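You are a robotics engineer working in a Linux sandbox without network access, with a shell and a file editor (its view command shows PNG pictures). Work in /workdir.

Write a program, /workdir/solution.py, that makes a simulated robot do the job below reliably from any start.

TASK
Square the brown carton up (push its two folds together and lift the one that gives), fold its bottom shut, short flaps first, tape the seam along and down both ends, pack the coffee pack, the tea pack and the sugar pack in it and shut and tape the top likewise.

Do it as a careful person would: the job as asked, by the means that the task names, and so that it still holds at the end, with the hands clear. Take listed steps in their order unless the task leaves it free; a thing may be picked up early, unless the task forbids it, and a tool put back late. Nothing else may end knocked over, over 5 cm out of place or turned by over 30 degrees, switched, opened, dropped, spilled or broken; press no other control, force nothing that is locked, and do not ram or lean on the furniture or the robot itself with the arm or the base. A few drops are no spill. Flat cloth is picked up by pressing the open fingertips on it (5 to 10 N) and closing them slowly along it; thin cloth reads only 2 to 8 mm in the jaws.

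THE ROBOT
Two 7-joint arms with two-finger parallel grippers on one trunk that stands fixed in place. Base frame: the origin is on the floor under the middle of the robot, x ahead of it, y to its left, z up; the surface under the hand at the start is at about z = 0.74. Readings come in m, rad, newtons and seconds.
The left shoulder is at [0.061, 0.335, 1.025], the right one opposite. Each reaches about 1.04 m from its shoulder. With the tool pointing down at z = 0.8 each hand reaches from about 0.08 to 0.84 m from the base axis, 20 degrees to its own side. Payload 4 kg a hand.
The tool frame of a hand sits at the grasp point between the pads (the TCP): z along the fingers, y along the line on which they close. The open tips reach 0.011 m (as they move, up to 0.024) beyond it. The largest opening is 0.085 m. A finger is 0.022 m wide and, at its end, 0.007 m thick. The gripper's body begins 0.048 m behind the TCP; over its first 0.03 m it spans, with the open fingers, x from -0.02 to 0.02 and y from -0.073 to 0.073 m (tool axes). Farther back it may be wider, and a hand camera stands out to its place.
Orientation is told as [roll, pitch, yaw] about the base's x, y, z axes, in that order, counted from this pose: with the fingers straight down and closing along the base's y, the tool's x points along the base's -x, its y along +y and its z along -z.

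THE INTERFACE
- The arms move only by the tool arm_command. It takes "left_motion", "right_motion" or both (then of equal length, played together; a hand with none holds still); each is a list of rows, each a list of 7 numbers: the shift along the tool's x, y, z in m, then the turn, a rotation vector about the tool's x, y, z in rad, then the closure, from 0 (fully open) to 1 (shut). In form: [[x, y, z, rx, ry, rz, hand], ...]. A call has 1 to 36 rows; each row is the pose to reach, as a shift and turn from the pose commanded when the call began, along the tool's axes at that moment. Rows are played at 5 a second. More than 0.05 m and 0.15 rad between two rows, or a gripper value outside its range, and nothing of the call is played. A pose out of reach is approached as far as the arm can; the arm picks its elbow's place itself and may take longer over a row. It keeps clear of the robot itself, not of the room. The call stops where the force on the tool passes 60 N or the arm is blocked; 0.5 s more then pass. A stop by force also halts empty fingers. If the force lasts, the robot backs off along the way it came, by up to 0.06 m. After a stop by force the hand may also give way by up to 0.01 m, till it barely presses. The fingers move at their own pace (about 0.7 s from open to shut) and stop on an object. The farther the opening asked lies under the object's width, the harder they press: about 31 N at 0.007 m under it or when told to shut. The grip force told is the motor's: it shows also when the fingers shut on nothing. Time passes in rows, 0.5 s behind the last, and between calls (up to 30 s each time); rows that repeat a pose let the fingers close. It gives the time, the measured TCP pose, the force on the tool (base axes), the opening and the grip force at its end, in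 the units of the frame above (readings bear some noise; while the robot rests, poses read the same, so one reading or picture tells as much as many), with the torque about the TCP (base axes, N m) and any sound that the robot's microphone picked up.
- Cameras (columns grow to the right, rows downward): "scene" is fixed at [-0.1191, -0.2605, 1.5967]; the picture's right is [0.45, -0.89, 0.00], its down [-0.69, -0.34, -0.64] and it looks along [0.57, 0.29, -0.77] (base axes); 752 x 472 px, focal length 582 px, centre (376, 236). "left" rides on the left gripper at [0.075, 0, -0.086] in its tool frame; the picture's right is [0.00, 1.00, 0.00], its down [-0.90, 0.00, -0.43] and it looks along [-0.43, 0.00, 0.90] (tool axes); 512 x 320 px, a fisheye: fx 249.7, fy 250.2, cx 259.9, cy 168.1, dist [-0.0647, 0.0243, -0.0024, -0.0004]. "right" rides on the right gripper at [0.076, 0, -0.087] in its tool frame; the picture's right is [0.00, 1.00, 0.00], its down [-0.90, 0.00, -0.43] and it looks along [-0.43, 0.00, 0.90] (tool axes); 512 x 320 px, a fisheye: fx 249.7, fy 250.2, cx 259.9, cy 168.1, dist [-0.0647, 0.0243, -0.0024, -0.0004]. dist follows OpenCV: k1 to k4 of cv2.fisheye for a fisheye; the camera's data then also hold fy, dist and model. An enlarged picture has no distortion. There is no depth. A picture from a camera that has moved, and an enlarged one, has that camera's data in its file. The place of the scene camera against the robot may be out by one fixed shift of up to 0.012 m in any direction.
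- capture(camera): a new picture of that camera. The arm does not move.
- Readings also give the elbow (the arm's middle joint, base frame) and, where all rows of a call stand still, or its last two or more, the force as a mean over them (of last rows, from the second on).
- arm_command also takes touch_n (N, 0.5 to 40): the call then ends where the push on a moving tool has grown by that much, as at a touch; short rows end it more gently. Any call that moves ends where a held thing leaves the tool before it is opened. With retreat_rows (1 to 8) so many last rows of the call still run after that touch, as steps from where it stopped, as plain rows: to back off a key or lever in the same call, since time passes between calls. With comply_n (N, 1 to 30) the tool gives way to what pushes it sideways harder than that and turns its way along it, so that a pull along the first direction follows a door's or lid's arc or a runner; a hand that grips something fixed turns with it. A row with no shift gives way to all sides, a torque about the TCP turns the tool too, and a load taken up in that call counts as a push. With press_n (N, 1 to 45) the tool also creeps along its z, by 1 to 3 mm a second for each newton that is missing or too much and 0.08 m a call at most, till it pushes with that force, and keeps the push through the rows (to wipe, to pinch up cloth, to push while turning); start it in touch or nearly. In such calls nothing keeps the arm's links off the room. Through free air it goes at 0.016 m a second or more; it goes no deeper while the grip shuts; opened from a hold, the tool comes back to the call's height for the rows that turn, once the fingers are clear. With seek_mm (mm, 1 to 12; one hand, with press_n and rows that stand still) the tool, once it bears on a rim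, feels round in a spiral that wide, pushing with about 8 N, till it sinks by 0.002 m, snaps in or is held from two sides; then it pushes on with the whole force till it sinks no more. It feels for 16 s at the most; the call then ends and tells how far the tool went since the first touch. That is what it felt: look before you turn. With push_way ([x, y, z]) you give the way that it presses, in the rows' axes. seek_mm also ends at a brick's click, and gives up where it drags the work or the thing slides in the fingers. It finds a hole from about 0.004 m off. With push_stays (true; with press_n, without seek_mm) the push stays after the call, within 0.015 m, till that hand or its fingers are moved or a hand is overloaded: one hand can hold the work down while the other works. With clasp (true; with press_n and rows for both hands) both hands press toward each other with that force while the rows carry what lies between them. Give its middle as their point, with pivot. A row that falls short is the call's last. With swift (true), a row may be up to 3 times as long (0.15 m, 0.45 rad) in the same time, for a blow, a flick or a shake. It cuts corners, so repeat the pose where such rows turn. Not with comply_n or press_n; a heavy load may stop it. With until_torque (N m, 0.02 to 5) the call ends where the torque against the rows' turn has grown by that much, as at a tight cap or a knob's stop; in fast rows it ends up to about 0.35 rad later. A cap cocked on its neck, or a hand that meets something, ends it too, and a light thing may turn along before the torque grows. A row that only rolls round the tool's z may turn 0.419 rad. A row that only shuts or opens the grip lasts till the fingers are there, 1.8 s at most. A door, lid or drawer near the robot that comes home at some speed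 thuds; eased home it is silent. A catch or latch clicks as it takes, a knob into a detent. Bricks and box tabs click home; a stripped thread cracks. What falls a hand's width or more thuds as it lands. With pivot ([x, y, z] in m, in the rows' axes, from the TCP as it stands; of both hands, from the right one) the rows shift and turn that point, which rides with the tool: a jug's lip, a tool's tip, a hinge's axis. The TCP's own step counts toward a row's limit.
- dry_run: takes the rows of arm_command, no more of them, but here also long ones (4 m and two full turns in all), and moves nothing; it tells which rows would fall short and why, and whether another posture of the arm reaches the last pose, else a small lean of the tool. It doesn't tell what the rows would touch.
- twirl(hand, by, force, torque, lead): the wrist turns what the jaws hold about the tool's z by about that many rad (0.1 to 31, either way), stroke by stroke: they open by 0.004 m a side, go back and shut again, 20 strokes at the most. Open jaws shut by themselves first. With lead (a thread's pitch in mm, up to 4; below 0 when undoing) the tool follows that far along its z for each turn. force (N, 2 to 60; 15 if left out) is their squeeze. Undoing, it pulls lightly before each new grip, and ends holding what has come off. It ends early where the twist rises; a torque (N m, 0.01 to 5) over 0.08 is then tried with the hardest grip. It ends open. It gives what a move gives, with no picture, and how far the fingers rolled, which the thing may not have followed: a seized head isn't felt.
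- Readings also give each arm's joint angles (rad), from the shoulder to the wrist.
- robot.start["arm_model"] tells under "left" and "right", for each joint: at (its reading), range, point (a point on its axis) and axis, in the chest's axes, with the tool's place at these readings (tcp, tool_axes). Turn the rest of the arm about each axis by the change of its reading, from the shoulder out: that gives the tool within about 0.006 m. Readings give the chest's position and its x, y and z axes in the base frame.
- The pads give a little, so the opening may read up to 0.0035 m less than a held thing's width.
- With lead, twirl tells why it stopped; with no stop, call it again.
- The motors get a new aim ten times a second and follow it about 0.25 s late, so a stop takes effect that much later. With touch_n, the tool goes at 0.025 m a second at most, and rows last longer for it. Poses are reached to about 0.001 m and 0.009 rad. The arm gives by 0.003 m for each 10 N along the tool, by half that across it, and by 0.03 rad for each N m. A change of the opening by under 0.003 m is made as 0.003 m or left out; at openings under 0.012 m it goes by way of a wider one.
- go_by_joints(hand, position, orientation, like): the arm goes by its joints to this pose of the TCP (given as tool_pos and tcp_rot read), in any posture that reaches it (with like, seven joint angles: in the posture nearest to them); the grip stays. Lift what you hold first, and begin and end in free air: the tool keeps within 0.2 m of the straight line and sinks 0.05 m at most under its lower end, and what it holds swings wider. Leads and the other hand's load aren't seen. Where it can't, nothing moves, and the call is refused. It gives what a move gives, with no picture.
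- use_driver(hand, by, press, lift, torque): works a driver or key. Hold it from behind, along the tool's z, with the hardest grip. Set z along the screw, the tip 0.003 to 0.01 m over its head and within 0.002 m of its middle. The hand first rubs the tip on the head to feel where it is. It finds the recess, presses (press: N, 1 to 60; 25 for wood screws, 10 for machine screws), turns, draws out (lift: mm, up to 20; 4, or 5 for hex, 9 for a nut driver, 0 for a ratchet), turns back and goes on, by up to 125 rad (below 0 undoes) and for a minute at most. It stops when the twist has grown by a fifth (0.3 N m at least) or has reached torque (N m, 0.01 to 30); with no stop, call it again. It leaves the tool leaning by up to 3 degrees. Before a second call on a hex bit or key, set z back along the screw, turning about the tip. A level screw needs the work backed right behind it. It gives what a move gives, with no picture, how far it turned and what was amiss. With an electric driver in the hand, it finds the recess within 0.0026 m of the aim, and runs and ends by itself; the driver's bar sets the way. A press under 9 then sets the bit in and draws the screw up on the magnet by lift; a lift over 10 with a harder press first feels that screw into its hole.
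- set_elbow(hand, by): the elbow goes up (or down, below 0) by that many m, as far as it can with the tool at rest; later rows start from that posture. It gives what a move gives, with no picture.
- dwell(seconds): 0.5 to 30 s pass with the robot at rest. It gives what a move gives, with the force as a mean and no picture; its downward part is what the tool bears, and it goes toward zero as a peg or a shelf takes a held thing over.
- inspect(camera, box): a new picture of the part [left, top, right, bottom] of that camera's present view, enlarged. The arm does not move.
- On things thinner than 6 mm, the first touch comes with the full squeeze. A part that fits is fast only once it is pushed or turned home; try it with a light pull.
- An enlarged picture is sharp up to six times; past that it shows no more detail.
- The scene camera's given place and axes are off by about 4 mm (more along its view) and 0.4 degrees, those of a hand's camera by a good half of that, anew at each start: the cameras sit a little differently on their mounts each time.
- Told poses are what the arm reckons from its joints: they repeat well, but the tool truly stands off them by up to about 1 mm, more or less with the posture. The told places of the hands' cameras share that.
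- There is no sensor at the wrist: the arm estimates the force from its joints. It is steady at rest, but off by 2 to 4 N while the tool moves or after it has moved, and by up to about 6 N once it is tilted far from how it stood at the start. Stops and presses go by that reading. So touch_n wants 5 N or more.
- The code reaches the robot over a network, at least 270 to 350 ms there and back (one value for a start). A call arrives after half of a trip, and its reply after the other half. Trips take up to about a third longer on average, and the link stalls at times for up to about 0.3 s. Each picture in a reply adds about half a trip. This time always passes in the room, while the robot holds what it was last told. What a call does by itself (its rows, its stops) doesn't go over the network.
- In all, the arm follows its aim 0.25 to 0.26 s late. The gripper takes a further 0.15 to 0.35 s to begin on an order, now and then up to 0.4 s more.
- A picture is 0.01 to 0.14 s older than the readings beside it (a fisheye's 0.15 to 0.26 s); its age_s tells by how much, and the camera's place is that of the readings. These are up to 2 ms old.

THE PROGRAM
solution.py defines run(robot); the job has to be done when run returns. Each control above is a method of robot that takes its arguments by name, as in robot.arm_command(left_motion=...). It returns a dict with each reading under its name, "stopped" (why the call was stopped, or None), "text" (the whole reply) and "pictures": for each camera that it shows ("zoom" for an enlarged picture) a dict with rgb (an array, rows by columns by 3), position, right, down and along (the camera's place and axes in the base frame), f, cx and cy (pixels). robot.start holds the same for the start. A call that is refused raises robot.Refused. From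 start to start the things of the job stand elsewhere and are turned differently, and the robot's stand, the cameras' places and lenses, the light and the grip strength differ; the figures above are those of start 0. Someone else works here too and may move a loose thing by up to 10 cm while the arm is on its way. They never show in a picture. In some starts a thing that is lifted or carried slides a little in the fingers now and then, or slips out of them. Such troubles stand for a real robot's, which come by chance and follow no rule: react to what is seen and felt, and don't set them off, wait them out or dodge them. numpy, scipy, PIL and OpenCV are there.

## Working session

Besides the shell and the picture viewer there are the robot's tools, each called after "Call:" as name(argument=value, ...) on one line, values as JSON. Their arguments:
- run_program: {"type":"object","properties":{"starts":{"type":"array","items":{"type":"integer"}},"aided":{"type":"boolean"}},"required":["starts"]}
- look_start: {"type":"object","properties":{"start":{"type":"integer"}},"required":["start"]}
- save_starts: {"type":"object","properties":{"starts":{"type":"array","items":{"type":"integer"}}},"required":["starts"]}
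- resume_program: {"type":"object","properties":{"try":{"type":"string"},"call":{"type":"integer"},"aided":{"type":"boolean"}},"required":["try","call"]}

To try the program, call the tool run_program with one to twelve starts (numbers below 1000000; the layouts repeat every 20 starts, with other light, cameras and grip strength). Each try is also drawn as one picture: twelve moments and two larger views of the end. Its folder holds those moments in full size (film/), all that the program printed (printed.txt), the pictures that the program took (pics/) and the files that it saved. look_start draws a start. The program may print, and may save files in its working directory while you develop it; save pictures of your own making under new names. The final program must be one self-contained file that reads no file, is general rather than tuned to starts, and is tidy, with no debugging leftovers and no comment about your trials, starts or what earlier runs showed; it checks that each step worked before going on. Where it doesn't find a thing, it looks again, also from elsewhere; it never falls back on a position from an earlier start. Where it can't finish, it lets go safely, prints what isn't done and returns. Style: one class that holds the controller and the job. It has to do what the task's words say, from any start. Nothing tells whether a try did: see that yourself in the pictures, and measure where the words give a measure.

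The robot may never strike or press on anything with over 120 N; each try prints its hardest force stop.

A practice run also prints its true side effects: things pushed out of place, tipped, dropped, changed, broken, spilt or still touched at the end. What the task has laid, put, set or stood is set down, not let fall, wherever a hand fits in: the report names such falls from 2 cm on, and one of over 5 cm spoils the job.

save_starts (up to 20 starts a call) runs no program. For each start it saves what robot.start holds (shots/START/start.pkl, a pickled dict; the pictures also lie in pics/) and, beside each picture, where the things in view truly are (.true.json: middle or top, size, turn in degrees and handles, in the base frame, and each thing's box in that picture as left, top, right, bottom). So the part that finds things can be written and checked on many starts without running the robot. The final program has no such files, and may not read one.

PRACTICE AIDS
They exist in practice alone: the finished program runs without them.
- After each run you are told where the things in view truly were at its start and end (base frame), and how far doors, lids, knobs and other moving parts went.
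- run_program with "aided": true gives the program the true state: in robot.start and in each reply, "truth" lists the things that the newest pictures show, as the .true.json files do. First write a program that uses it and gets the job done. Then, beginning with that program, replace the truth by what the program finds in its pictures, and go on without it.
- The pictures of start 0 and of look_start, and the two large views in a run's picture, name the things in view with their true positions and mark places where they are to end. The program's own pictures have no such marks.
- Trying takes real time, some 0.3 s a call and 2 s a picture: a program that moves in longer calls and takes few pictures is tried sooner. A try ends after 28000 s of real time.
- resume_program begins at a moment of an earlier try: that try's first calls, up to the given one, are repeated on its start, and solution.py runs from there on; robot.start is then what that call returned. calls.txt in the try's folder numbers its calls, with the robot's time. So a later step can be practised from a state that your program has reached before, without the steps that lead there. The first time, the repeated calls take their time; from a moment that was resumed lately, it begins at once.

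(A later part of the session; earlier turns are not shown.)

Call:
run_program(starts=[400,401,402,403,404,405,406,407,408,409,410,411], aided=true)

```text
start 400: the program ran to its end; ended at 813 s after 312 calls; force stops 0; side effects: none; picture: runs/078_start400/film.png
truly, at the start (base frame, m): brown carton middle [0.347, 0.003, 0.742], turned -96.0 degrees; coffee pack middle [0.525, 0.168, 0.76], turned -167.0 degrees; brown carton inside top [0.303, 0.008, 0.813], turned -96.0 degrees; tea pack middle [0.363, 0.199, 0.759], turned -129.0 degrees; sugar pack middle [0.533, 0.271, 0.756], turned 118.0 degrees; brown carton back top flap middle [0.417, -0.146, 0.751], turned to 0.0 degrees (shut 90.0, open 0.0); serving board middle [0.43, 0.515, 0.748], turned -90.0 degrees; brown carton right top flap middle [0.41, -0.175, 0.744], turned to -0.0 degrees (shut 90.0, open 0.0); brown carton back wall middle [0.331, -0.136, 0.751], turned to 178.0 degrees (shut 90.0, open 0.0); brown carton front top flap middle [0.433, -0.007, 0.742], turned to 0.0 degrees (shut 90.0, open 0.0); brown carton left top flap middle [0.432, 0.024, 0.748], turned to 0.0 degrees (shut 90.0, open 0.0); brown carton right wall middle [0.328, -0.166, 0.744], turned to 2.0 degrees (shut 90.0, open 0.0); carton leaflet middle [0.706, -0.095, 0.873], turned -94.0 degrees; setting leaflet middle [0.734, 0.63, 0.873], turned -90.0 degrees; brown carton left wall middle [0.35, 0.033, 0.748], turned to 2.0 degrees (shut 90.0, open 0.0); brown carton back bottom flap middle [0.245, -0.126, 0.751], turned to 0.0 degrees (shut 90.0, open 0.0)
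truly, at the end (base frame, m): brown carton middle [0.397, -0.054, 0.861], turned 3.0 degrees; coffee pack middle [0.629, 0.201, 0.76], turned 180.0 degrees; tea pack middle [0.368, 0.216, 0.759], turned -180.0 degrees; sugar pack middle [0.533, 0.271, 0.756], turned 118.0 degrees; brown carton back bottom flap middle [0.397, 0.061, 0.934], turned to 53.0 degrees (shut 90.0, open 0.0); brown carton front bottom flap middle [0.395, -0.025, 0.934], turned to 53.0 degrees (shut 90.0, open 0.0); brown carton left bottom flap middle [0.33, 0.013, 0.908], turned to 89.9 degrees (shut 90.0, open 0.0); brown carton right bottom flap middle [0.462, 0.023, 0.908], turned to 89.9 degrees (shut 90.0, open 0.0); brown carton back wall middle [0.396, 0.09, 0.861], turned to 92.8 degrees (shut 90.0, open 0.0); brown carton left wall middle [0.295, 0.013, 0.861], turned to 87.2 degrees (shut 90.0, open 0.0); brown carton back top flap middle [0.396, 0.089, 0.775], turned to 0.5 degrees (shut 90.0, open 0.0); brown carton left top flap middle [0.295, 0.013, 0.779], turned to 0.0 degrees (shut 90.0, open 0.0); brown carton front top flap middle [0.397, -0.053, 0.775], turned to 0.8 degrees (shut 90.0, open 0.0); brown carton right top flap middle [0.498, 0.023, 0.779], turned to 0.0 degrees (shut 90.0, open 0.0)
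truly, parts that move: brown carton back top flap turns from 90 (shut) to 0 (open) degrees: 0 at the start, -0.2 to 1.5 on the way, 0.5 at the end; brown carton right top flap turns from 90 (shut) to 0 (open) degrees: -0 at the start, -0 to -0 on the way, 0 at the end; brown carton back wall turns from 90 (shut) to 0 (open) degrees: 178 at the start, 45 to 178 on the way, 92.8 at the end; brown carton front top flap turns from 90 (shut) to 0 (open) degrees: 0 at the start, -0.4 to 4.9 on the way, 0.8 at the end; brown carton left top flap turns from 90 (shut) to 0 (open) degrees: 0 at the start, 0 to 0 on the way, 0 at the end; brown carton right wall turns from 90 (shut) to 0 (open) degrees: 2 at the start, 2 to 135 on the way, 87.2 at the end; brown carton left wall turns from 90 (shut) to 0 (open) degrees: 2 at the start, 2 to 135 on the way, 87.2 at the end; brown carton back bottom flap turns from 90 (shut) to 0 (open) degrees: 0 at the start, 0 to 90.3 on the way, 53 at the end
The hands look for the tape gun, because of a staged drop.
Stopped, because the gun is nowhere to be seen. Not done: tape the bottom; turn the carton upright; pack the coffee, the tea and the sugar; fold the top shut; tape the top; extra

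start 401: the program ran to its end; ended at 1265 s after 444 calls; force stops 0; side effects: none; picture: runs/078_start401/film.png
truly, at the start (base frame, m): brown carton middle [0.387, -0.133, 0.742], turned -69.0 degrees; coffee pack middle [0.378, 0.068, 0.76], turned 88.0 degrees; brown carton inside top [0.346, -0.15, 0.813], turned -69.0 degrees; tea pack middle [0.363, 0.184, 0.759], turned -127.0 degrees; sugar pack middle [0.497, 0.082, 0.756], turned 101.0 degrees; brown carton back wall middle [0.438, -0.264, 0.751], turned to 178.0 degrees (shut 90.0, open 0.0); brown carton back top flap middle [0.518, -0.232, 0.751], turned to 0.0 degrees (shut 90.0, open 0.0); brown carton right top flap middle [0.526, -0.262, 0.744], turned to -0.0 degrees (shut 90.0, open 0.0); brown carton right wall middle [0.449, -0.292, 0.744], turned to 2.0 degrees (shut 90.0, open 0.0); brown carton back bottom flap middle [0.358, -0.295, 0.751], turned to 0.0 degrees (shut 90.0, open 0.0); brown carton right bottom flap middle [0.372, -0.322, 0.744], turned to -0.0 degrees (shut 90.0, open 0.0); brown carton front top flap middle [0.468, -0.102, 0.742], turned to 0.0 degrees (shut 90.0, open 0.0); brown carton left top flap middle [0.453, -0.075, 0.748], turned to 0.0 degrees (shut 90.0, open 0.0); brown carton left wall middle [0.376, -0.105, 0.748], turned to 2.0 degrees (shut 90.0, open 0.0); brown carton front bottom flap middle [0.307, -0.165, 0.742], turned to 0.0 degrees (shut 90.0, open 0.0); red tape gun middle [0.53, -0.482, 0.769], turned 3.0 degrees
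truly, at the end (base frame, m): brown carton middle [0.433, -0.038, 0.861], turned -178.0 degrees; coffee pack middle [0.476, 0.199, 0.76], turned 180.0 degrees; brown carton inside top [0.436, -0.11, 0.906], turned -178.0 degrees; tea pack middle [0.363, 0.184, 0.759], turned -127.0 degrees; sugar pack middle [0.497, 0.082, 0.756], turned 101.0 degrees; red tape gun middle [0.273, -0.445, 0.769], turned -31.0 degrees; serving board middle [0.48, 0.415, 0.748], turned -90.0 degrees; brown carton right bottom flap middle [0.37, -0.113, 0.908], turned to 90.0 degrees (shut 90.0, open 0.0); brown carton back bottom flap middle [0.438, -0.146, 0.912], turned to 90.3 degrees (shut 90.0, open 0.0); brown carton back wall middle [0.44, -0.182, 0.861], turned to 89.7 degrees (shut 90.0, open 0.0); brown carton right wall middle [0.335, -0.114, 0.861], turned to 90.3 degrees (shut 90.0, open 0.0)
truly, parts that move: brown carton back wall turns from 90 (shut) to 0 (open) degrees: 178 at the start, 45 to 178 on the way, 89.7 at the end; brown carton back top flap turns from 90 (shut) to 0 (open) degrees: 0 at the start, 0 to 3.6 on the way, 3.6 at the end; brown carton right top flap turns from 90 (shut) to 0 (open) degrees: -0 at the start, -0 to 0.2 on the way, 0.2 at the end; brown carton right wall turns from 90 (shut) to 0 (open) degrees: 2 at the start, 2 to 135 on the way, 90.3 at the end; brown carton back bottom flap turns from 90 (shut) to 0 (open) degrees: 0 at the start, 0 to 90.3 on the way, 90.3 at the end; brown carton right bottom flap turns from 90 (shut) to 0 (open) degrees: -0 at the start, -0 to 149.9 on the way, 90 at the end; brown carton front top flap turns from 90 (shut) to 0 (open) degrees: 0 at the start, -0.3 to 1.6 on the way, 1.6 at the end; brown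 carton left top flap turns from 90 (shut) to 0 (open) degrees: 0 at the start, 0 to 1.3 on the way, 1.3 at the end
The hands look for the tape gun, because of a staged drop.
The hands look for the tape gun, because of a staged drop.
The hands look for the tape gun, because the tape gun is not in the jaws.
The hands look for the tape gun, because the tape gun is not in the jaws.
The hands look for the tape gun, because the tape gun is not in the jaws.
The hands look for the tape gun, because the tape gun is not in the jaws.
The hands look for the tape gun, because the tape gun is not in the jaws.
The hands look for the tape gun, because the tape gun is not in the jaws.
Stopped, because no unbroken strip of tape could be laid. Not done: tape the bottom; turn the carton upright; pack the coffee, the tea and the sugar; fold the top shut; tape the top; extra

start 402: the program ran to its end; ended at 1781 s after 659 calls; force stops 0; side effects: tape gun on the floor; tape gun is still touched; picture: runs/078_start402/film.png
truly, at the start (base frame, m): brown carton middle [0.597, -0.014, 0.742], turned -86.0 degrees; coffee pack middle [0.437, 0.176, 0.76], turned 91.0 degrees; brown carton inside top [0.552, -0.017, 0.813], turned -86.0 degrees; tea pack middle [0.697, 0.23, 0.759], turned -75.0 degrees; sugar pack middle [0.563, 0.228, 0.756], turned -180.0 degrees; brown carton back bottom flap middle [0.52, -0.16, 0.751], turned to 0.0 degrees (shut 90.0, open 0.0); brown carton right bottom flap middle [0.526, -0.19, 0.744], turned to -0.0 degrees (shut 90.0, open 0.0); brown carton front bottom flap middle [0.511, -0.02, 0.742], turned to 0.0 degrees (shut 90.0, open 0.0); brown carton left bottom flap middle [0.513, 0.01, 0.748], turned to 0.0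 degrees (shut 90.0, open 0.0); brown carton back wall middle [0.607, -0.154, 0.751], turned to 178.0 degrees (shut 90.0, open 0.0); brown carton right wall middle [0.609, -0.184, 0.744], turned to 2.0 degrees (shut 90.0, open 0.0); red tape gun middle [0.537, -0.336, 0.769], turned 3.0 degrees; brown carton left wall middle [0.595, 0.016, 0.748], turned to 2.0 degrees (shut 90.0, open 0.0); brown carton back top flap middle [0.693, -0.148, 0.751], turned to 0.0 degrees (shut 90.0, open 0.0); brown carton right top flap middle [0.691, -0.178, 0.744], turned to -0.0 degrees (shut 90.0, open 0.0); brown carton front top flap middle [0.683, -0.008, 0.742], turned to 0.0 degrees (shut 90.0, open 0.0)
truly, at the end (base frame, m): brown carton middle [0.479, -0.04, 0.792], turned 174.0 degrees; brown carton right top flap middle [0.418, 0.04, 0.839], turned to 90.0 degrees (shut 90.0, open 0.0); brown carton back top flap middle [0.486, 0.068, 0.843], turned to 90.3 degrees (shut 90.0, open 0.0); brown carton front top flap middle [0.482, -0.005, 0.843], turned to 90.3 degrees (shut 90.0, open 0.0); brown carton right wall middle [0.383, 0.043, 0.792], turned to 88.1 degrees (shut 90.0, open 0.0); brown carton left top flap middle [0.55, 0.023, 0.839], turned to 90.0 degrees (shut 90.0, open 0.0); brown carton back wall middle [0.49, 0.103, 0.792], turned to 91.9 degrees (shut 90.0, open 0.0); brown carton left wall middle [0.585, 0.021, 0.792], turned to 88.1 degrees (shut 90.0, open 0.0)
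truly, parts that move: brown carton back bottom flap turns from 90 (shut) to 0 (open) degrees: 0 at the start, 0 to 90.4 on the way, 90 at the end; brown carton right bottom flap turns from 90 (shut) to 0 (open) degrees: -0 at the start, -0 to 147.3 on the way, 89.7 at the end; brown carton front bottom flap turns from 90 (shut) to 0 (open) degrees: 0 at the start, 0 to 90.3 on the way, 90 at the end; brown carton left bottom flap turns from 90 (shut) to 0 (open) degrees: 0 at the start, 0 to 148 on the way, 89.7 at the end; brown carton back wall turns from 90 (shut) to 0 (open) degrees: 178 at the start, 45 to 178 on the way, 91.9 at the end; brown carton right wall turns from 90 (shut) to 0 (open) degrees: 2 at the start, 2 to 135 on the way, 88.1 at the end; brown carton left wall turns from 90 (shut) to 0 (open) degrees: 2 at the start, 2 to 135 on the way, 88.1 at the end; brown carton back top flap turns from 90 (shut) to 0 (open) degrees: 0 at the start, -0.7 to 90.3 on the way, 90.3 at the end
The hands look for the tape gun, because of a staged drop.
The hands look for the tape gun, because of a staged drop.
Stopped, because the gun is nowhere to be seen. Not done: tape the top; extra

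start 403: the program ran to its end; ended at 927 s after 338 calls; force stops 0; side effects: tape gun is still touched; picture: runs/078_start403/film.png
truly, at the start (base frame, m): brown carton middle [0.479, -0.249, 0.742], turned -82.0 degrees; coffee pack middle [0.444, 0.13, 0.76], turned -164.0 degrees; brown carton inside top [0.434, -0.256, 0.813], turned -82.0 degrees; tea pack middle [0.608, -0.086, 0.759], turned 145.0 degrees; sugar pack middle [0.475, -0.058, 0.756], turned 156.0 degrees; brown carton back wall middle [0.499, -0.388, 0.751], turned to 178.0 degrees (shut 90.0, open 0.0); brown carton right wall middle [0.503, -0.418, 0.744], turned to 2.0 degrees (shut 90.0, open 0.0); brown carton back bottom flap middle [0.413, -0.4, 0.751], turned to 0.0 degrees (shut 90.0, open 0.0); brown carton right bottom flap middle [0.421, -0.429, 0.744], turned to -0.0 degrees (shut 90.0, open 0.0); brown carton back top flap middle [0.584, -0.375, 0.751], turned to 0.0 degrees (shut 90.0, open 0.0); brown carton right top flap middle [0.584, -0.406, 0.744], turned to -0.0 degrees (shut 90.0, open 0.0); red tape gun middle [0.521, -0.583, 0.769], turned 1.0 degrees; brown carton front bottom flap middle [0.393, -0.261, 0.742], turned to 0.0 degrees (shut 90.0, open 0.0); brown carton left wall middle [0.474, -0.219, 0.748], turned to 2.0 degrees (shut 90.0, open 0.0); brown carton front top flap middle [0.564, -0.237, 0.742], turned to 0.0 degrees (shut 90.0, open 0.0); brown carton left bottom flap middle [0.393, -0.231, 0.748], turned to 0.0 degrees (shut 90.0, open 0.0)
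truly, at the end (base frame, m): brown carton middle [0.547, -0.212, 0.861], turned -4.0 degrees; coffee pack middle [0.444, 0.13, 0.76], turned -164.0 degrees; brown carton inside top [0.552, -0.14, 0.906], turned -4.0 degrees; tea pack middle [0.633, -0.01, 0.759], turned -180.0 degrees; sugar pack middle [0.539, 0.065, 0.756], turned -180.0 degrees; brown carton left bottom flap middle [0.487, -0.136, 0.908], turned to 90.9 degrees (shut 90.0, open 0.0); brown carton back bottom flap middle [0.556, -0.104, 0.912], turned to 90.4 degrees (shut 90.0, open 0.0); brown carton left wall middle [0.451, -0.133, 0.861], turned to 89.3 degrees (shut 90.0, open 0.0); brown carton back wall middle [0.559, -0.068, 0.861], turned to 90.7 degrees (shut 90.0, open 0.0); brown carton front bottom flap middle [0.55, -0.176, 0.912], turned to 90.4 degrees (shut 90.0, open 0.0); brown carton right bottom flap middle [0.619, -0.144, 0.908], turned to 91.1 degrees (shut 90.0, open 0.0); brown carton left top flap middle [0.451, -0.133, 0.779], turned to -0.0 degrees (shut 90.0, open 0.0); brown carton back top flap middle [0.559, -0.068, 0.775], turned to -0.1 degrees (shut 90.0, open 0.0)
truly, parts that move: brown carton back wall turns from 90 (shut) to 0 (open) degrees: 178 at the start, 45 to 178 on the way, 90.7 at the end; brown carton right wall turns from 90 (shut) to 0 (open) degrees: 2 at the start, 2 to 135 on the way, 89.3 at the end; brown carton back bottom flap turns from 90 (shut) to 0 (open) degrees: 0 at the start, 0 to 90.5 on the way, 90.4 at the end; brown carton right bottom flap turns from 90 (shut) to 0 (open) degrees: -0 at the start, -0 to 148.6 on the way, 91.1 at the end; brown carton back top flap turns from 90 (shut) to 0 (open) degrees: 0 at the start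, -0.2 to 0.5 on the way, -0.1 at the end; brown carton right top flap turns from 90 (shut) to 0 (open) degrees: -0 at the start, -0 to -0 on the way, 0 at the end; brown carton front bottom flap turns from 90 (shut) to 0 (open) degrees: 0 at the start, 0 to 90.4 on the way, 90.4 at the end; brown carton left wall turns from 90 (shut) to 0 (open) degrees: 2 at the start, 2 to 135 on the way, 89.3 at the end
The hands look for the tape gun, because of a staged drop.
Stopped, because the gun is nowhere to be seen. Not done: tape the bottom; turn the carton upright; pack the coffee, the tea and the sugar; fold the top shut; tape the top; extra

start 404: the program ran to its end; ended at 2262 s after 816 calls; force stops 0; side effects: tape gun is still touched; picture: runs/078_start404/film.png
truly, at the start (base frame, m): brown carton middle [0.477, -0.167, 0.742], turned -113.0 degrees; coffee pack middle [0.404, 0.047, 0.76], turned 16.0 degrees; brown carton inside top [0.436, -0.15, 0.813], turned -113.0 degrees; tea pack middle [0.351, 0.186, 0.759], turned 96.0 degrees; sugar pack middle [0.51, 0.113, 0.756], turned -91.0 degrees; brown carton back top flap middle [0.502, -0.329, 0.751], turned to 0.0 degrees (shut 90.0, open 0.0); brown carton front top flap middle [0.557, -0.201, 0.742], turned to 0.0 degrees (shut 90.0, open 0.0); brown carton left top flap middle [0.565, -0.171, 0.748], turned to 0.0 degrees (shut 90.0, open 0.0); brown carton right top flap middle [0.487, -0.356, 0.744], turned to -0.0 degrees (shut 90.0, open 0.0); brown carton back wall middle [0.423, -0.296, 0.751], turned to 178.0 degrees (shut 90.0, open 0.0); brown carton left wall middle [0.489, -0.139, 0.748], turned to 2.0 degrees (shut 90.0, open 0.0); carton leaflet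 middle [0.804, -0.25, 0.873], turned -93.0 degrees; brown carton right wall middle [0.411, -0.324, 0.744], turned to 2.0 degrees (shut 90.0, open 0.0); red tape gun middle [0.493, -0.504, 0.769], turned 16.0 degrees; brown carton back bottom flap middle [0.343, -0.262, 0.751], turned to 0.0 degrees (shut 90.0, open 0.0); brown carton front bottom flap middle [0.398, -0.133, 0.742], turned to 0.0 degrees (shut 90.0, open 0.0)
truly, at the end (base frame, m): brown carton middle [0.45, -0.061, 0.792], turned 0.0 degrees; brown carton front top flap middle [0.45, -0.097, 0.843], turned to 90.3 degrees (shut 90.0, open 0.0); brown carton left top flap middle [0.383, -0.134, 0.839], turned to 90.0 degrees (shut 90.0, open 0.0); brown carton back top flap middle [0.448, -0.169, 0.843], turned to 90.3 degrees (shut 90.0, open 0.0); brown carton right top flap middle [0.515, -0.133, 0.839], turned to 90.0 degrees (shut 90.0, open 0.0); brown carton left wall middle [0.347, -0.133, 0.792], turned to 90.6 degrees (shut 90.0, open 0.0); brown carton back wall middle [0.448, -0.205, 0.792], turned to 89.4 degrees (shut 90.0, open 0.0)
truly, parts that move: brown carton back top flap turns from 90 (shut) to 0 (open) degrees: 0 at the start, -0.9 to 90.9 on the way, 90.3 at the end; brown carton front top flap turns from 90 (shut) to 0 (open) degrees: 0 at the start, -1.3 to 90.3 on the way, 90.3 at the end; brown carton left top flap turns from 90 (shut) to 0 (open) degrees: 0 at the start, 0 to 105.6 on the way, 90 at the end; brown carton right top flap turns from 90 (shut) to 0 (open) degrees: -0 at the start, -0 to 106.6 on the way, 90 at the end; brown carton back wall turns from 90 (shut) to 0 (open) degrees: 178 at the start, 45 to 178 on the way, 89.4 at the end; brown carton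 left wall turns from 90 (shut) to 0 (open) degrees: 2 at the start, 2 to 135 on the way, 90.6 at the end; brown carton right wall turns from 90 (shut) to 0 (open) degrees: 2 at the start, 2 to 135 on the way, 90.6 at the end; brown carton back bottom flap turns from 90 (shut) to 0 (open) degrees: 0 at the start, 0 to 90.3 on the way, 90 at the end
The hands look for the tape gun, because of a staged drop.
The hands look for the tape gun, because of a staged drop.
The hands look for the tape gun, because of a staged drop.
Stopped, because the gun is nowhere to be seen. Not done: tape the top; extra

start 405: the program ran to its end; ended at 1044 s after 385 calls; force stops 0; side effects: none; picture: runs/078_start405/film.png
truly, at the start (base frame, m): brown carton middle [0.446, -0.055, 0.742], turned -76.0 degrees; coffee pack middle [0.324, 0.219, 0.76], turned 125.0 degrees; brown carton inside top [0.403, -0.066, 0.813], turned -76.0 degrees; tea pack middle [0.453, 0.132, 0.759], turned -40.0 degrees; sugar pack middle [0.668, 0.156, 0.756], turned 117.0 degrees; brown carton back wall middle [0.48, -0.191, 0.751], turned to 178.0 degrees (shut 90.0, open 0.0); brown carton back top flap middle [0.564, -0.17, 0.751], turned to 0.0 degrees (shut 90.0, open 0.0); brown carton back bottom flap middle [0.396, -0.212, 0.751], turned to 0.0 degrees (shut 90.0, open 0.0); red tape gun middle [0.457, -0.407, 0.769], turned 0.0 degrees; brown carton front top flap middle [0.53, -0.034, 0.742], turned to 0.0 degrees (shut 90.0, open 0.0); brown carton left wall middle [0.438, -0.026, 0.748], turned to 2.0 degrees (shut 90.0, open 0.0); brown carton front bottom flap middle [0.362, -0.077, 0.742], turned to 0.0 degrees (shut 90.0, open 0.0); carton leaflet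 middle [0.766, -0.149, 0.873], turned -92.0 degrees; brown carton left top flap middle [0.518, -0.006, 0.748], turned to 0.0 degrees (shut 90.0, open 0.0); brown carton left bottom flap middle [0.359, -0.046, 0.748], turned to 0.0 degrees (shut 90.0, open 0.0); serving board middle [0.48, 0.465, 0.748], turned -90.0 degrees
truly, at the end (base frame, m): brown carton middle [0.348, 0.024, 0.861], turned 179.0 degrees; coffee pack middle [0.324, 0.219, 0.76], turned 125.0 degrees; brown carton inside top [0.347, -0.048, 0.906], turned 179.0 degrees; tea pack middle [0.43, 0.16, 0.759], turned 0.0 degrees; sugar pack middle [0.668, 0.156, 0.756], turned 117.0 degrees; brown carton front bottom flap middle [0.347, -0.012, 0.912], turned to 90.3 degrees (shut 90.0, open 0.0); brown carton left bottom flap middle [0.413, -0.049, 0.908], turned to 90.0 degrees (shut 90.0, open 0.0); brown carton right bottom flap middle [0.281, -0.047, 0.908], turned to 90.0 degrees (shut 90.0, open 0.0); brown carton back bottom flap middle [0.347, -0.084, 0.912], turned to 90.2 degrees (shut 90.0, open 0.0); brown carton right wall middle [0.245, -0.047, 0.861], turned to 90.2 degrees (shut 90.0, open 0.0); brown carton back wall middle [0.347, -0.12, 0.861], turned to 89.8 degrees (shut 90.0, open 0.0); brown carton front top flap middle [0.348, 0.024, 0.775], turned to -0.5 degrees (shut 90.0, open 0.0); brown carton back top flap middle [0.347, -0.119, 0.775], turned to 1.3 degrees (shut 90.0, open 0.0); red tape gun middle [0.64, -0.063, 0.821], turned -178.0 degrees
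truly, parts that move: brown carton back wall turns from 90 (shut) to 0 (open) degrees: 178 at the start, 45 to 178 on the way, 89.8 at the end; brown carton back top flap turns from 90 (shut) to 0 (open) degrees: 0 at the start, -0.4 to 1.6 on the way, 1.3 at the end; brown carton back bottom flap turns from 90 (shut) to 0 (open) degrees: 0 at the start, 0 to 90.3 on the way, 90.2 at the end; brown carton front top flap turns from 90 (shut) to 0 (open) degrees: 0 at the start, -0.6 to 0.9 on the way, -0.5 at the end; brown carton left wall turns from 90 (shut) to 0 (open) degrees: 2 at the start, 2 to 135 on the way, 90.2 at the end; brown carton front bottom flap turns from 90 (shut) to 0 (open) degrees: 0 at the start, 0 to 90.3 on the way, 90.3 at the end; brown carton left top flap turns from 90 (shut) to 0 (open) degrees: 0 at the start, 0 to 5.6 on the way, 1.4 at the end; brown carton left bottom flap turns from 90 (shut) to 0 (open) degrees: 0 at the start, 0 to 149.3 on the way, 90 at the end
The hands look for the tape gun, because of a staged drop.
The hands look for the tape gun, because of a staged drop.
Stopped, because the gun is nowhere to be seen. Not done: tape the bottom; turn the carton upright; pack the coffee, the tea and the sugar; fold the top shut; tape the top; extra

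start 406: the program ran to its end; ended at 1333 s after 471 calls; force stops 0; side effects: tape gun is still touched; picture: runs/078_start406/film.png
truly, at the start (base frame, m): brown carton middle [0.576, -0.155, 0.742], turned -115.0 degrees; coffee pack middle [0.494, 0.106, 0.76], turned 6.0 degrees; brown carton inside top [0.535, -0.136, 0.813], turned -115.0 degrees; tea pack middle [0.492, 0.198, 0.759], turned -88.0 degrees; sugar pack middle [0.655, 0.046, 0.756], turned 102.0 degrees; brown carton back bottom flap middle [0.438, -0.245, 0.751], turned to 0.0 degrees (shut 90.0, open 0.0); brown carton back wall middle [0.515, -0.282, 0.751], turned to 178.0 degrees (shut 90.0, open 0.0); brown carton right bottom flap middle [0.428, -0.273, 0.744], turned to -0.0 degrees (shut 90.0, open 0.0); brown carton right wall middle [0.502, -0.309, 0.744], turned to 2.0 degrees (shut 90.0, open 0.0); brown carton back top flap middle [0.593, -0.319, 0.751], turned to 0.0 degrees (shut 90.0, open 0.0); brown carton right top flap middle [0.577, -0.344, 0.744], turned to -0.0 degrees (shut 90.0, open 0.0); brown carton front bottom flap middle [0.498, -0.118, 0.742], turned to 0.0 degrees (shut 90.0, open 0.0); brown carton left bottom flap middle [0.514, -0.093, 0.748], turned to 0.0 degrees (shut 90.0, open 0.0); brown carton left wall middle [0.589, -0.128, 0.748], turned to 2.0 degrees (shut 90.0, open 0.0); brown carton front top flap middle [0.654, -0.193, 0.742], turned to 0.0 degrees (shut 90.0, open 0.0); serving board middle [0.53, 0.415, 0.748], turned -90.0 degrees
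truly, at the end (base frame, m): brown carton middle [0.556, -0.063, 0.861], turned 179.0 degrees; coffee pack middle [0.491, 0.19, 0.76], turned 12.0 degrees; brown carton inside top [0.555, -0.134, 0.906], turned 179.0 degrees; tea pack middle [0.591, 0.169, 0.759], turned 0.0 degrees; sugar pack middle [0.655, 0.046, 0.756], turned 102.0 degrees; brown carton right bottom flap middle [0.49, -0.133, 0.908], turned to 90.8 degrees (shut 90.0, open 0.0); brown carton front bottom flap middle [0.555, -0.098, 0.912], turned to 90.3 degrees (shut 90.0, open 0.0); brown carton right wall middle [0.454, -0.133, 0.861], turned to 91.2 degrees (shut 90.0, open 0.0); brown carton back bottom flap middle [0.557, -0.171, 0.912], turned to 90.4 degrees (shut 90.0, open 0.0); brown carton right top flap middle [0.454, -0.133, 0.779], turned to -0.0 degrees (shut 90.0, open 0.0); brown carton front top flap middle [0.556, -0.063, 0.775], turned to 0.8 degrees (shut 90.0, open 0.0); brown carton back wall middle [0.557, -0.206, 0.861], turned to 88.8 degrees (shut 90.0, open 0.0)
truly, parts that move: brown carton back bottom flap turns from 90 (shut) to 0 (open) degrees: 0 at the start, 0 to 90.4 on the way, 90.4 at the end; brown carton back wall turns from 90 (shut) to 0 (open) degrees: 178 at the start, 45.2 to 178 on the way, 88.8 at the end; brown carton right bottom flap turns from 90 (shut) to 0 (open) degrees: -0 at the start, -0 to 148 on the way, 90.8 at the end; brown carton right wall turns from 90 (shut) to 0 (open) degrees: 2 at the start, 2 to 134.8 on the way, 91.2 at the end; brown carton back top flap turns from 90 (shut) to 0 (open) degrees: 0 at the start, 0 to 1.4 on the way, 0.7 at the end; brown carton right top flap turns from 90 (shut) to 0 (open) degrees: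 -0 at the start, -0 to -0 on the way, -0 at the end; brown carton front bottom flap turns from 90 (shut) to 0 (open) degrees: 0 at the start, 0 to 90.3 on the way, 90.3 at the end; brown carton left bottom flap turns from 90 (shut) to 0 (open) degrees: 0 at the start, 0 to 148.8 on the way, 90.6 at the end
The hands look for the tape gun, because of a staged drop.
The hands look for the tape gun, because of a staged drop.
Stopped, because the gun is nowhere to be seen. Not done: tape the bottom; turn the carton upright; pack the coffee, the tea and the sugar; fold the top shut; tape the top; extra

start 407: the program ran to its end; ended at 750 s after 286 calls; force stops 0; side effects: carton left is still touched; picture: runs/078_start407/film.png
truly, at the start (base frame, m): brown carton middle [0.493, -0.123, 0.742], turned -54.0 degrees; coffee pack middle [0.43, 0.086, 0.76], turned -125.0 degrees; brown carton inside top [0.456, -0.149, 0.813], turned -54.0 degrees; tea pack middle [0.608, 0.074, 0.759], turned 173.0 degrees; sugar pack middle [0.652, 0.199, 0.756], turned 62.0 degrees; brown carton back bottom flap middle [0.504, -0.287, 0.751], turned to 0.0 degrees (shut 90.0, open 0.0); brown carton back wall middle [0.574, -0.237, 0.751], turned to 178.0 degrees (shut 90.0, open 0.0); brown carton left top flap middle [0.542, -0.051, 0.748], turned to 0.0 degrees (shut 90.0, open 0.0); brown carton right bottom flap middle [0.524, -0.31, 0.744], turned to -0.0 degrees (shut 90.0, open 0.0); brown carton front bottom flap middle [0.422, -0.173, 0.742], turned to 0.0 degrees (shut 90.0, open 0.0); brown carton left bottom flap middle [0.408, -0.147, 0.748], turned to 0.0 degrees (shut 90.0, open 0.0); brown carton front top flap middle [0.563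, -0.073, 0.742], turned to 0.0 degrees (shut 90.0, open 0.0); brown carton left wall middle [0.475, -0.099, 0.748], turned to 2.0 degrees (shut 90.0, open 0.0); brown carton back top flap middle [0.644, -0.187, 0.751], turned to 0.0 degrees (shut 90.0, open 0.0); serving board middle [0.58, 0.415, 0.748], turned -90.0 degrees; carton leaflet middle [0.85, -0.133, 0.873], turned -84.0 degrees
truly, at the end (base frame, m): brown carton middle [0.247, -0.18, 0.801], turned 2.0 degrees; coffee pack middle [0.43, 0.086, 0.76], turned -125.0 degrees; tea pack middle [0.598, 0.095, 0.759], turned -180.0 degrees; sugar pack middle [0.652, 0.199, 0.756], turned 62.0 degrees; brown carton right wall middle [0.315, -0.106, 0.877], turned to 88.9 degrees (shut 90.0, open 0.0); brown carton right bottom flap middle [0.255, -0.106, 0.883], turned to 87.7 degrees (shut 90.0, open 0.0); brown carton back bottom flap middle [0.193, -0.064, 0.85], turned to 51.9 degrees (shut 90.0, open 0.0); brown carton right top flap middle [0.376, -0.106, 0.821], turned to 1.2 degrees (shut 90.0, open 0.0); brown carton back wall middle [0.247, -0.036, 0.801], turned to 91.1 degrees (shut 90.0, open 0.0); brown carton front bottom flap middle [0.192, -0.152, 0.85], turned to 51.0 degrees (shut 90.0, open 0.0); brown carton back top flap middle [0.311, -0.036, 0.743], turned to 0.7 degrees (shut 90.0, open 0.0); brown carton left bottom flap middle [0.167, -0.11, 0.784], turned to 87.9 degrees (shut 90.0, open 0.0)
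truly, parts that move: brown carton back bottom flap turns from 90 (shut) to 0 (open) degrees: 0 at the start, 0 to 90.3 on the way, 51.9 at the end; brown carton back wall turns from 90 (shut) to 0 (open) degrees: 178 at the start, 45 to 178 on the way, 91.1 at the end; brown carton left top flap turns from 90 (shut) to 0 (open) degrees: 0 at the start, 0 to 0 on the way, 0 at the end; brown carton right bottom flap turns from 90 (shut) to 0 (open) degrees: -0 at the start, -0 to 147.2 on the way, 87.7 at the end; brown carton front bottom flap turns from 90 (shut) to 0 (open) degrees: 0 at the start, 0 to 90.3 on the way, 51 at the end; brown carton left bottom flap turns from 90 (shut) to 0 (open) degrees: 0 at the start, 0 to 148.5 on the way, 87.9 at the end; brown carton front top flap turns from 90 (shut) to 0 (open) degrees: 0 at the start, -0.1 to 1.2 on the way, 0.5 at the end; brown carton left wall turns from 90 (shut) to 0 (open) degrees: 2 at the start, 2 to 135 on the way, 89.2 at the end
The hands look for the tape gun, because of a staged drop.
Stopped, because the gun is nowhere to be seen. Not done: tape the bottom; turn the carton upright; pack the coffee, the tea and the sugar; fold the top shut; tape the top; extra

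start 408: the program ran to its end; ended at 891 s after 334 calls; force stops 0; side effects: none; picture: runs/078_start408/film.png
truly, at the start (base frame, m): brown carton middle [0.551, -0.068, 0.742], turned -81.0 degrees; coffee pack middle [0.409, 0.087, 0.76], turned 87.0 degrees; brown carton inside top [0.507, -0.075, 0.813], turned -81.0 degrees; tea pack middle [0.469, 0.196, 0.759], turned -149.0 degrees; sugar pack middle [0.679, 0.097, 0.756], turned -84.0 degrees; brown carton back bottom flap middle [0.488, -0.22, 0.751], turned to 0.0 degrees (shut 90.0, open 0.0); brown carton back wall middle [0.574, -0.206, 0.751], turned to 178.0 degrees (shut 90.0, open 0.0); brown carton right bottom flap middle [0.497, -0.249, 0.744], turned to -0.0 degrees (shut 90.0, open 0.0); brown carton right wall middle [0.579, -0.236, 0.744], turned to 2.0 degrees (shut 90.0, open 0.0); brown carton front bottom flap middle [0.466, -0.082, 0.742], turned to 0.0 degrees (shut 90.0, open 0.0); brown carton left bottom flap middle [0.465, -0.052, 0.748], turned to 0.0 degrees (shut 90.0, open 0.0); brown carton left wall middle [0.546, -0.038, 0.748], turned to 2.0 degrees (shut 90.0, open 0.0); brown carton back top flap middle [0.659, -0.192, 0.751], turned to 0.0 degrees (shut 90.0, open 0.0); brown carton right top flap middle [0.66, -0.223, 0.744], turned to -0.0 degrees (shut 90.0, open 0.0); brown carton front top flap middle [0.636, -0.054, 0.742], turned to 0.0 degrees (shut 90.0, open 0.0); brown carton left top flap middle [0.628, -0.025, 0.748], turned to 0.0 degrees (shut 90.0, open 0.0)
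truly, at the end (base frame, m): brown carton middle [0.57, -0.068, 0.861], turned 11.0 degrees; coffee pack middle [0.373, 0.275, 0.76], turned -180.0 degrees; brown carton inside top [0.556, 0.002, 0.906], turned 11.0 degrees; tea pack middle [0.469, 0.196, 0.759], turned -149.0 degrees; sugar pack middle [0.643, 0.131, 0.756], turned 0.0 degrees; brown carton left bottom flap middle [0.491, -0.01, 0.908], turned to 89.9 degrees (shut 90.0, open 0.0); brown carton back bottom flap middle [0.548, 0.038, 0.912], turned to 90.1 degrees (shut 90.0, open 0.0); brown carton left wall middle [0.456, -0.017, 0.861], turned to 90.4 degrees (shut 90.0, open 0.0); brown carton front bottom flap middle [0.563, -0.033, 0.912], turned to 90.3 degrees (shut 90.0, open 0.0); brown carton back wall middle [0.541, 0.073, 0.861], turned to 89.6 degrees (shut 90.0, open 0.0); brown carton right bottom flap middle [0.621, 0.015, 0.908], turned to 89.9 degrees (shut 90.0, open 0.0); brown carton left top flap middle [0.456, -0.017, 0.779], turned to 0.0 degrees (shut 90.0, open 0.0); brown carton back top flap middle [0.541, 0.072, 0.775], turned to 0.3 degrees (shut 90.0, open 0.0); brown carton front top flap middle [0.57, -0.068, 0.775], turned to 0.5 degrees (shut 90.0, open 0.0)
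truly, parts that move: brown carton back bottom flap turns from 90 (shut) to 0 (open) degrees: 0 at the start, 0 to 90.3 on the way, 90.1 at the end; brown carton back wall turns from 90 (shut) to 0 (open) degrees: 178 at the start, 45.1 to 178 on the way, 89.6 at the end; brown carton right bottom flap turns from 90 (shut) to 0 (open) degrees: -0 at the start, -0 to 148.2 on the way, 89.9 at the end; brown carton right wall turns from 90 (shut) to 0 (open) degrees: 2 at the start, 2 to 134.9 on the way, 90.4 at the end; brown carton front bottom flap turns from 90 (shut) to 0 (open) degrees: 0 at the start, 0 to 90.3 on the way, 90.3 at the end; brown carton left bottom flap turns from 90 (shut) to 0 (open) degrees: 0 at the start, 0 to 149.5 on the way, 89.9 at the end; brown carton left wall turns from 90 (shut) to 0 (open) degrees: 2 at the start, 2 to 134.9 on the way, 90.4 at the end; brown carton back top flap turns from 90 (shut) to 0 (open) degrees: 0 at the start, -0.3 to 1.5 on the way, 0.3 at the end
The hands look for the tape gun, because of a staged drop.
Stopped, because the gun is nowhere to be seen. Not done: tape the bottom; turn the carton upright; pack the coffee, the tea and the sugar; fold the top shut; tape the top; extra

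start 409: the program ran to its end; ended at 956 s after 330 calls; force stops 0; side effects: none; picture: runs/078_start409/film.png
truly, at the start (base frame, m): brown carton middle [0.442, -0.033, 0.742], turned -54.0 degrees; coffee pack middle [0.518, 0.15, 0.76], turned -46.0 degrees; brown carton inside top [0.406, -0.059, 0.813], turned -54.0 degrees; tea pack middle [0.654, 0.247, 0.759], turned 115.0 degrees; sugar pack middle [0.639, 0.12, 0.756], turned 24.0 degrees; brown carton left top flap middle [0.491, 0.04, 0.748], turned to 0.0 degrees (shut 90.0, open 0.0); brown carton back bottom flap middle [0.455, -0.196, 0.751], turned to 0.0 degrees (shut 90.0, open 0.0); brown carton back wall middle [0.524, -0.146, 0.751], turned to 178.0 degrees (shut 90.0, open 0.0); brown carton right bottom flap middle [0.476, -0.218, 0.744], turned to -0.0 degrees (shut 90.0, open 0.0); brown carton right wall middle [0.542, -0.17, 0.744], turned to 2.0 degrees (shut 90.0, open 0.0); brown carton front top flap middle [0.511, 0.018, 0.742], turned to 0.0 degrees (shut 90.0, open 0.0); brown carton back top flap middle [0.594, -0.095, 0.751], turned to 0.0 degrees (shut 90.0, open 0.0); brown carton left wall middle [0.424, -0.008, 0.748], turned to 2.0 degrees (shut 90.0, open 0.0); brown carton front bottom flap middle [0.372, -0.084, 0.742], turned to 0.0 degrees (shut 90.0, open 0.0); serving board middle [0.53, 0.465, 0.748], turned -90.0 degrees; brown carton left bottom flap middle [0.357, -0.057, 0.748], turned to 0.0 degrees (shut 90.0, open 0.0)
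truly, at the end (base frame, m): brown carton middle [0.436, -0.134, 0.861], turned -4.0 degrees; coffee pack middle [0.531, 0.17, 0.76], turned 0.0 degrees; tea pack middle [0.654, 0.247, 0.759], turned 115.0 degrees; sugar pack middle [0.639, 0.12, 0.756], turned 24.0 degrees; brown carton back bottom flap middle [0.45, -0.02, 0.934], turned to 52.6 degrees (shut 90.0, open 0.0); brown carton left bottom flap middle [0.378, -0.06, 0.909], turned to 89.5 degrees (shut 90.0, open 0.0); brown carton front bottom flap middle [0.437, -0.106, 0.934], turned to 52.4 degrees (shut 90.0, open 0.0); brown carton back wall middle [0.452, 0.009, 0.861], turned to 92.8 degrees (shut 90.0, open 0.0); brown carton left wall middle [0.342, -0.056, 0.861], turned to 87.2 degrees (shut 90.0, open 0.0); brown carton right bottom flap middle [0.51, -0.066, 0.908], turned to 89.9 degrees (shut 90.0, open 0.0); brown carton right wall middle [0.545, -0.07, 0.861], turned to 87.2 degrees (shut 90.0, open 0.0); brown carton left top flap middle [0.342, -0.056, 0.779], turned to 0.0 degrees (shut 90.0, open 0.0); brown carton back top flap middle [0.452, 0.008, 0.775], turned to 0.4 degrees (shut 90.0, open 0.0); brown carton front top flap middle [0.436, -0.134, 0.775], turned to 0.4 degrees (shut 90.0, open 0.0); brown carton right top flap middle [0.545, -0.07, 0.779], turned to 0.0 degrees (shut 90.0, open 0.0)
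truly, parts that move: brown carton left top flap turns from 90 (shut) to 0 (open) degrees: 0 at the start, 0 to 0 on the way, 0 at the end; brown carton back bottom flap turns from 90 (shut) to 0 (open) degrees: 0 at the start, 0 to 90.3 on the way, 52.6 at the end; brown carton back wall turns from 90 (shut) to 0 (open) degrees: 178 at the start, 45 to 178 on the way, 92.8 at the end; brown carton right bottom flap turns from 90 (shut) to 0 (open) degrees: -0 at the start, -0 to 149.7 on the way, 89.9 at the end; brown carton right wall turns from 90 (shut) to 0 (open) degrees: 2 at the start, 2 to 135 on the way, 87.2 at the end; brown carton front top flap turns from 90 (shut) to 0 (open) degrees: 0 at the start, -1 to 4.6 on the way, 0.4 at the end; brown carton back top flap turns from 90 (shut) to 0 (open) degrees: 0 at the start, -0.3 to 2 on the way, 0.4 at the end; brown carton left wall turns from 90 (shut) to 0 (open) degrees: 2 at the start, 2 to 135 on the way, 87.2 at the end
The hands look for the tape gun, because of a staged drop.
Stopped, because the gun is nowhere to be seen. Not done: tape the bottom; turn the carton upright; pack the coffee, the tea and the sugar; fold the top shut; tape the top; extra

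start 410: the program ran to its end; ended at 2692 s after 1003 calls; force stops 0; side effects: none; picture: runs/078_start410/film.png
truly, at the start (base frame, m): brown carton middle [0.411, -0.113, 0.742], turned -87.0 degrees; coffee pack middle [0.395, 0.167, 0.76], turned 95.0 degrees; brown carton inside top [0.366, -0.115, 0.813], turned -87.0 degrees; tea pack middle [0.556, 0.083, 0.759], turned 105.0 degrees; sugar pack middle [0.683, 0.17, 0.756], turned 131.0 degrees; brown carton back top flap middle [0.504, -0.248, 0.751], turned to 0.0 degrees (shut 90.0, open 0.0); brown carton back wall middle [0.418, -0.253, 0.751], turned to 178.0 degrees (shut 90.0, open 0.0); carton leaflet middle [0.783, -0.196, 0.873], turned -81.0 degrees; brown carton front top flap middle [0.497, -0.108, 0.742], turned to 0.0 degrees (shut 90.0, open 0.0); brown carton left top flap middle [0.491, -0.078, 0.748], turned to 0.0 degrees (shut 90.0, open 0.0); serving board middle [0.53, 0.415, 0.748], turned -90.0 degrees; brown carton back bottom flap middle [0.332, -0.257, 0.751], turned to 0.0 degrees (shut 90.0, open 0.0); red tape gun middle [0.619, -0.525, 0.769], turned 6.0 degrees; brown carton left wall middle [0.409, -0.083, 0.748], turned to 2.0 degrees (shut 90.0, open 0.0); brown carton front bottom flap middle [0.324, -0.117, 0.742], turned to 0.0 degrees (shut 90.0, open 0.0); brown carton left bottom flap middle [0.327, -0.087, 0.748], turned to 0.0 degrees (shut 90.0, open 0.0)
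truly, at the end (base frame, m): brown carton middle [0.441, -0.212, 0.792], turned 177.0 degrees; brown carton back top flap middle [0.444, -0.104, 0.843], turned to 90.2 degrees (shut 90.0, open 0.0); brown carton right top flap middle [0.377, -0.136, 0.839], turned to 89.9 degrees (shut 90.0, open 0.0); brown carton back wall middle [0.446, -0.069, 0.792], turned to 91.3 degrees (shut 90.0, open 0.0); brown carton front top flap middle [0.443, -0.177, 0.843], turned to 90.2 degrees (shut 90.0, open 0.0); brown carton left top flap middle [0.509, -0.145, 0.839], turned to 89.9 degrees (shut 90.0, open 0.0)
truly, parts that move: brown carton back top flap turns from 90 (shut) to 0 (open) degrees: 0 at the start, 0 to 91.1 on the way, 90.2 at the end; brown carton back wall turns from 90 (shut) to 0 (open) degrees: 178 at the start, 45 to 178 on the way, 91.3 at the end; brown carton front top flap turns from 90 (shut) to 0 (open) degrees: 0 at the start, -0.8 to 90.3 on the way, 90.2 at the end; brown carton left top flap turns from 90 (shut) to 0 (open) degrees: 0 at the start, 0 to 105.3 on the way, 89.9 at the end; brown carton back bottom flap turns from 90 (shut) to 0 (open) degrees: 0 at the start, 0 to 90.3 on the way, 90 at the end; brown carton left wall turns from 90 (shut) to 0 (open) degrees: 2 at the start, 2 to 135 on the way, 88.7 at the end; brown carton front bottom flap turns from 90 (shut) to 0 (open) degrees: 0 at the start, 0 to 90.3 on the way, 90 at the end; brown carton left bottom flap turns from 90 (shut) to 0 (open) degrees: 0 at the start, 0 to 147.9 on the way, 89.7 at the end
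The hands look for the tape gun, because of a staged drop.
The hands look for the tape gun, because of a staged drop.
The coffee slipped out of the hand; looking for it.
The coffee slipped out of the hand; looking for it.
The hands look for the tape gun, because of a staged drop.
The hands look for the tape gun, because of a staged drop.
Stopped, because the gun is nowhere to be seen. Not done: tape the top; extra

start 411: the program ran to its end; ended at 1079 s after 412 calls; force stops 0; side effects: tape gun on the floor; picture: runs/078_start411/film.png
truly, at the start (base frame, m): coffee pack middle [0.476, 0.045, 0.76], turned -29.0 degrees; brown carton inside top [0.609, -0.109, 0.813], turned -131.0 degrees; tea pack middle [0.638, 0.101, 0.759], turned -83.0 degrees; sugar pack middle [0.743, 0.047, 0.756], turned 76.0 degrees; brown carton back bottom flap middle [0.485, -0.187, 0.751], turned to 0.0 degrees (shut 90.0, open 0.0); brown carton back wall middle [0.55, -0.244, 0.751], turned to 178.0 degrees (shut 90.0, open 0.0); brown carton right bottom flap middle [0.469, -0.212, 0.744], turned to -0.0 degrees (shut 90.0, open 0.0); brown carton right wall middle [0.531, -0.267, 0.744], turned to 2.0 degrees (shut 90.0, open 0.0); brown carton back top flap middle [0.615, -0.301, 0.751], turned to 0.0 degrees (shut 90.0, open 0.0); brown carton right top flap middle [0.593, -0.321, 0.744], turned to -0.0 degrees (shut 90.0, open 0.0); brown carton front bottom flap middle [0.578, -0.082, 0.742], turned to 0.0 degrees (shut 90.0, open 0.0); brown carton left bottom flap middle [0.6, -0.062, 0.748], turned to 0.0 degrees (shut 90.0, open 0.0); brown carton left wall middle [0.662, -0.116, 0.748], turned to 2.0 degrees (shut 90.0, open 0.0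); brown carton front top flap middle [0.708, -0.196, 0.742], turned to 0.0 degrees (shut 90.0, open 0.0); brown carton left top flap middle [0.724, -0.17, 0.748], turned to 0.0 degrees (shut 90.0, open 0.0); red tape gun middle [0.599, -0.511, 0.769], turned 10.0 degrees
truly, at the end (base frame, m): brown carton middle [0.549, 0.007, 0.861], turned 180.0 degrees; coffee pack middle [0.714, 0.19, 0.76], turned 0.0 degrees; brown carton inside top [0.549, -0.065, 0.906], turned 180.0 degrees; tea pack middle [0.605, 0.145, 0.759], turned 0.0 degrees; sugar pack middle [0.49, 0.162, 0.756], turned -1.0 degrees; brown carton right bottom flap middle [0.484, -0.065, 0.908], turned to 90.0 degrees (shut 90.0, open 0.0); brown carton front bottom flap middle [0.549, -0.029, 0.912], turned to 90.3 degrees (shut 90.0, open 0.0); brown carton right wall middle [0.448, -0.065, 0.861], turned to 90.5 degrees (shut 90.0, open 0.0); brown carton back bottom flap middle [0.55, -0.101, 0.912], turned to 90.3 degrees (shut 90.0, open 0.0); brown carton back wall middle [0.55, -0.137, 0.861], turned to 89.5 degrees (shut 90.0, open 0.0); brown carton right top flap middle [0.448, -0.065, 0.779], turned to 0.0 degrees (shut 90.0, open 0.0); brown carton front top flap middle [0.549, 0.007, 0.775], turned to -0.2 degrees (shut 90.0, open 0.0); brown carton left wall middle [0.652, -0.065, 0.861], turned to 90.5 degrees (shut 90.0, open 0.0)
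truly, parts that move: brown carton back bottom flap turns from 90 (shut) to 0 (open) degrees: 0 at the start, 0 to 90.3 on the way, 90.3 at the end; brown carton back wall turns from 90 (shut) to 0 (open) degrees: 178 at the start, 45 to 178 on the way, 89.5 at the end; brown carton right bottom flap turns from 90 (shut) to 0 (open) degrees: -0 at the start, -0 to 147.6 on the way, 90 at the end; brown carton right wall turns from 90 (shut) to 0 (open) degrees: 2 at the start, 2 to 135 on the way, 90.5 at the end; brown carton back top flap turns from 90 (shut) to 0 (open) degrees: 0 at the start, -0.2 to 2.3 on the way, 1.2 at the end; brown carton right top flap turns from 90 (shut) to 0 (open) degrees: -0 at the start, -0 to -0 on the way, 0 at the end; brown carton front bottom flap turns from 90 (shut) to 0 (open) degrees: 0 at the start, 0 to 90.3 on the way, 90.3 at the end; brown carton left bottom flap turns from 90 (shut) to 0 (open) degrees: 0 at the start, 0 to 148.1 on the way, 90 at the end
The hands look for the tape gun, because of a staged drop.
The hands look for the tape gun, because of a staged drop.
Stopped, because the gun is nowhere to be seen. Not done: tape the bottom; turn the carton upright; pack the coffee, the tea and the sugar; fold the top shut; tape the top; extra
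```

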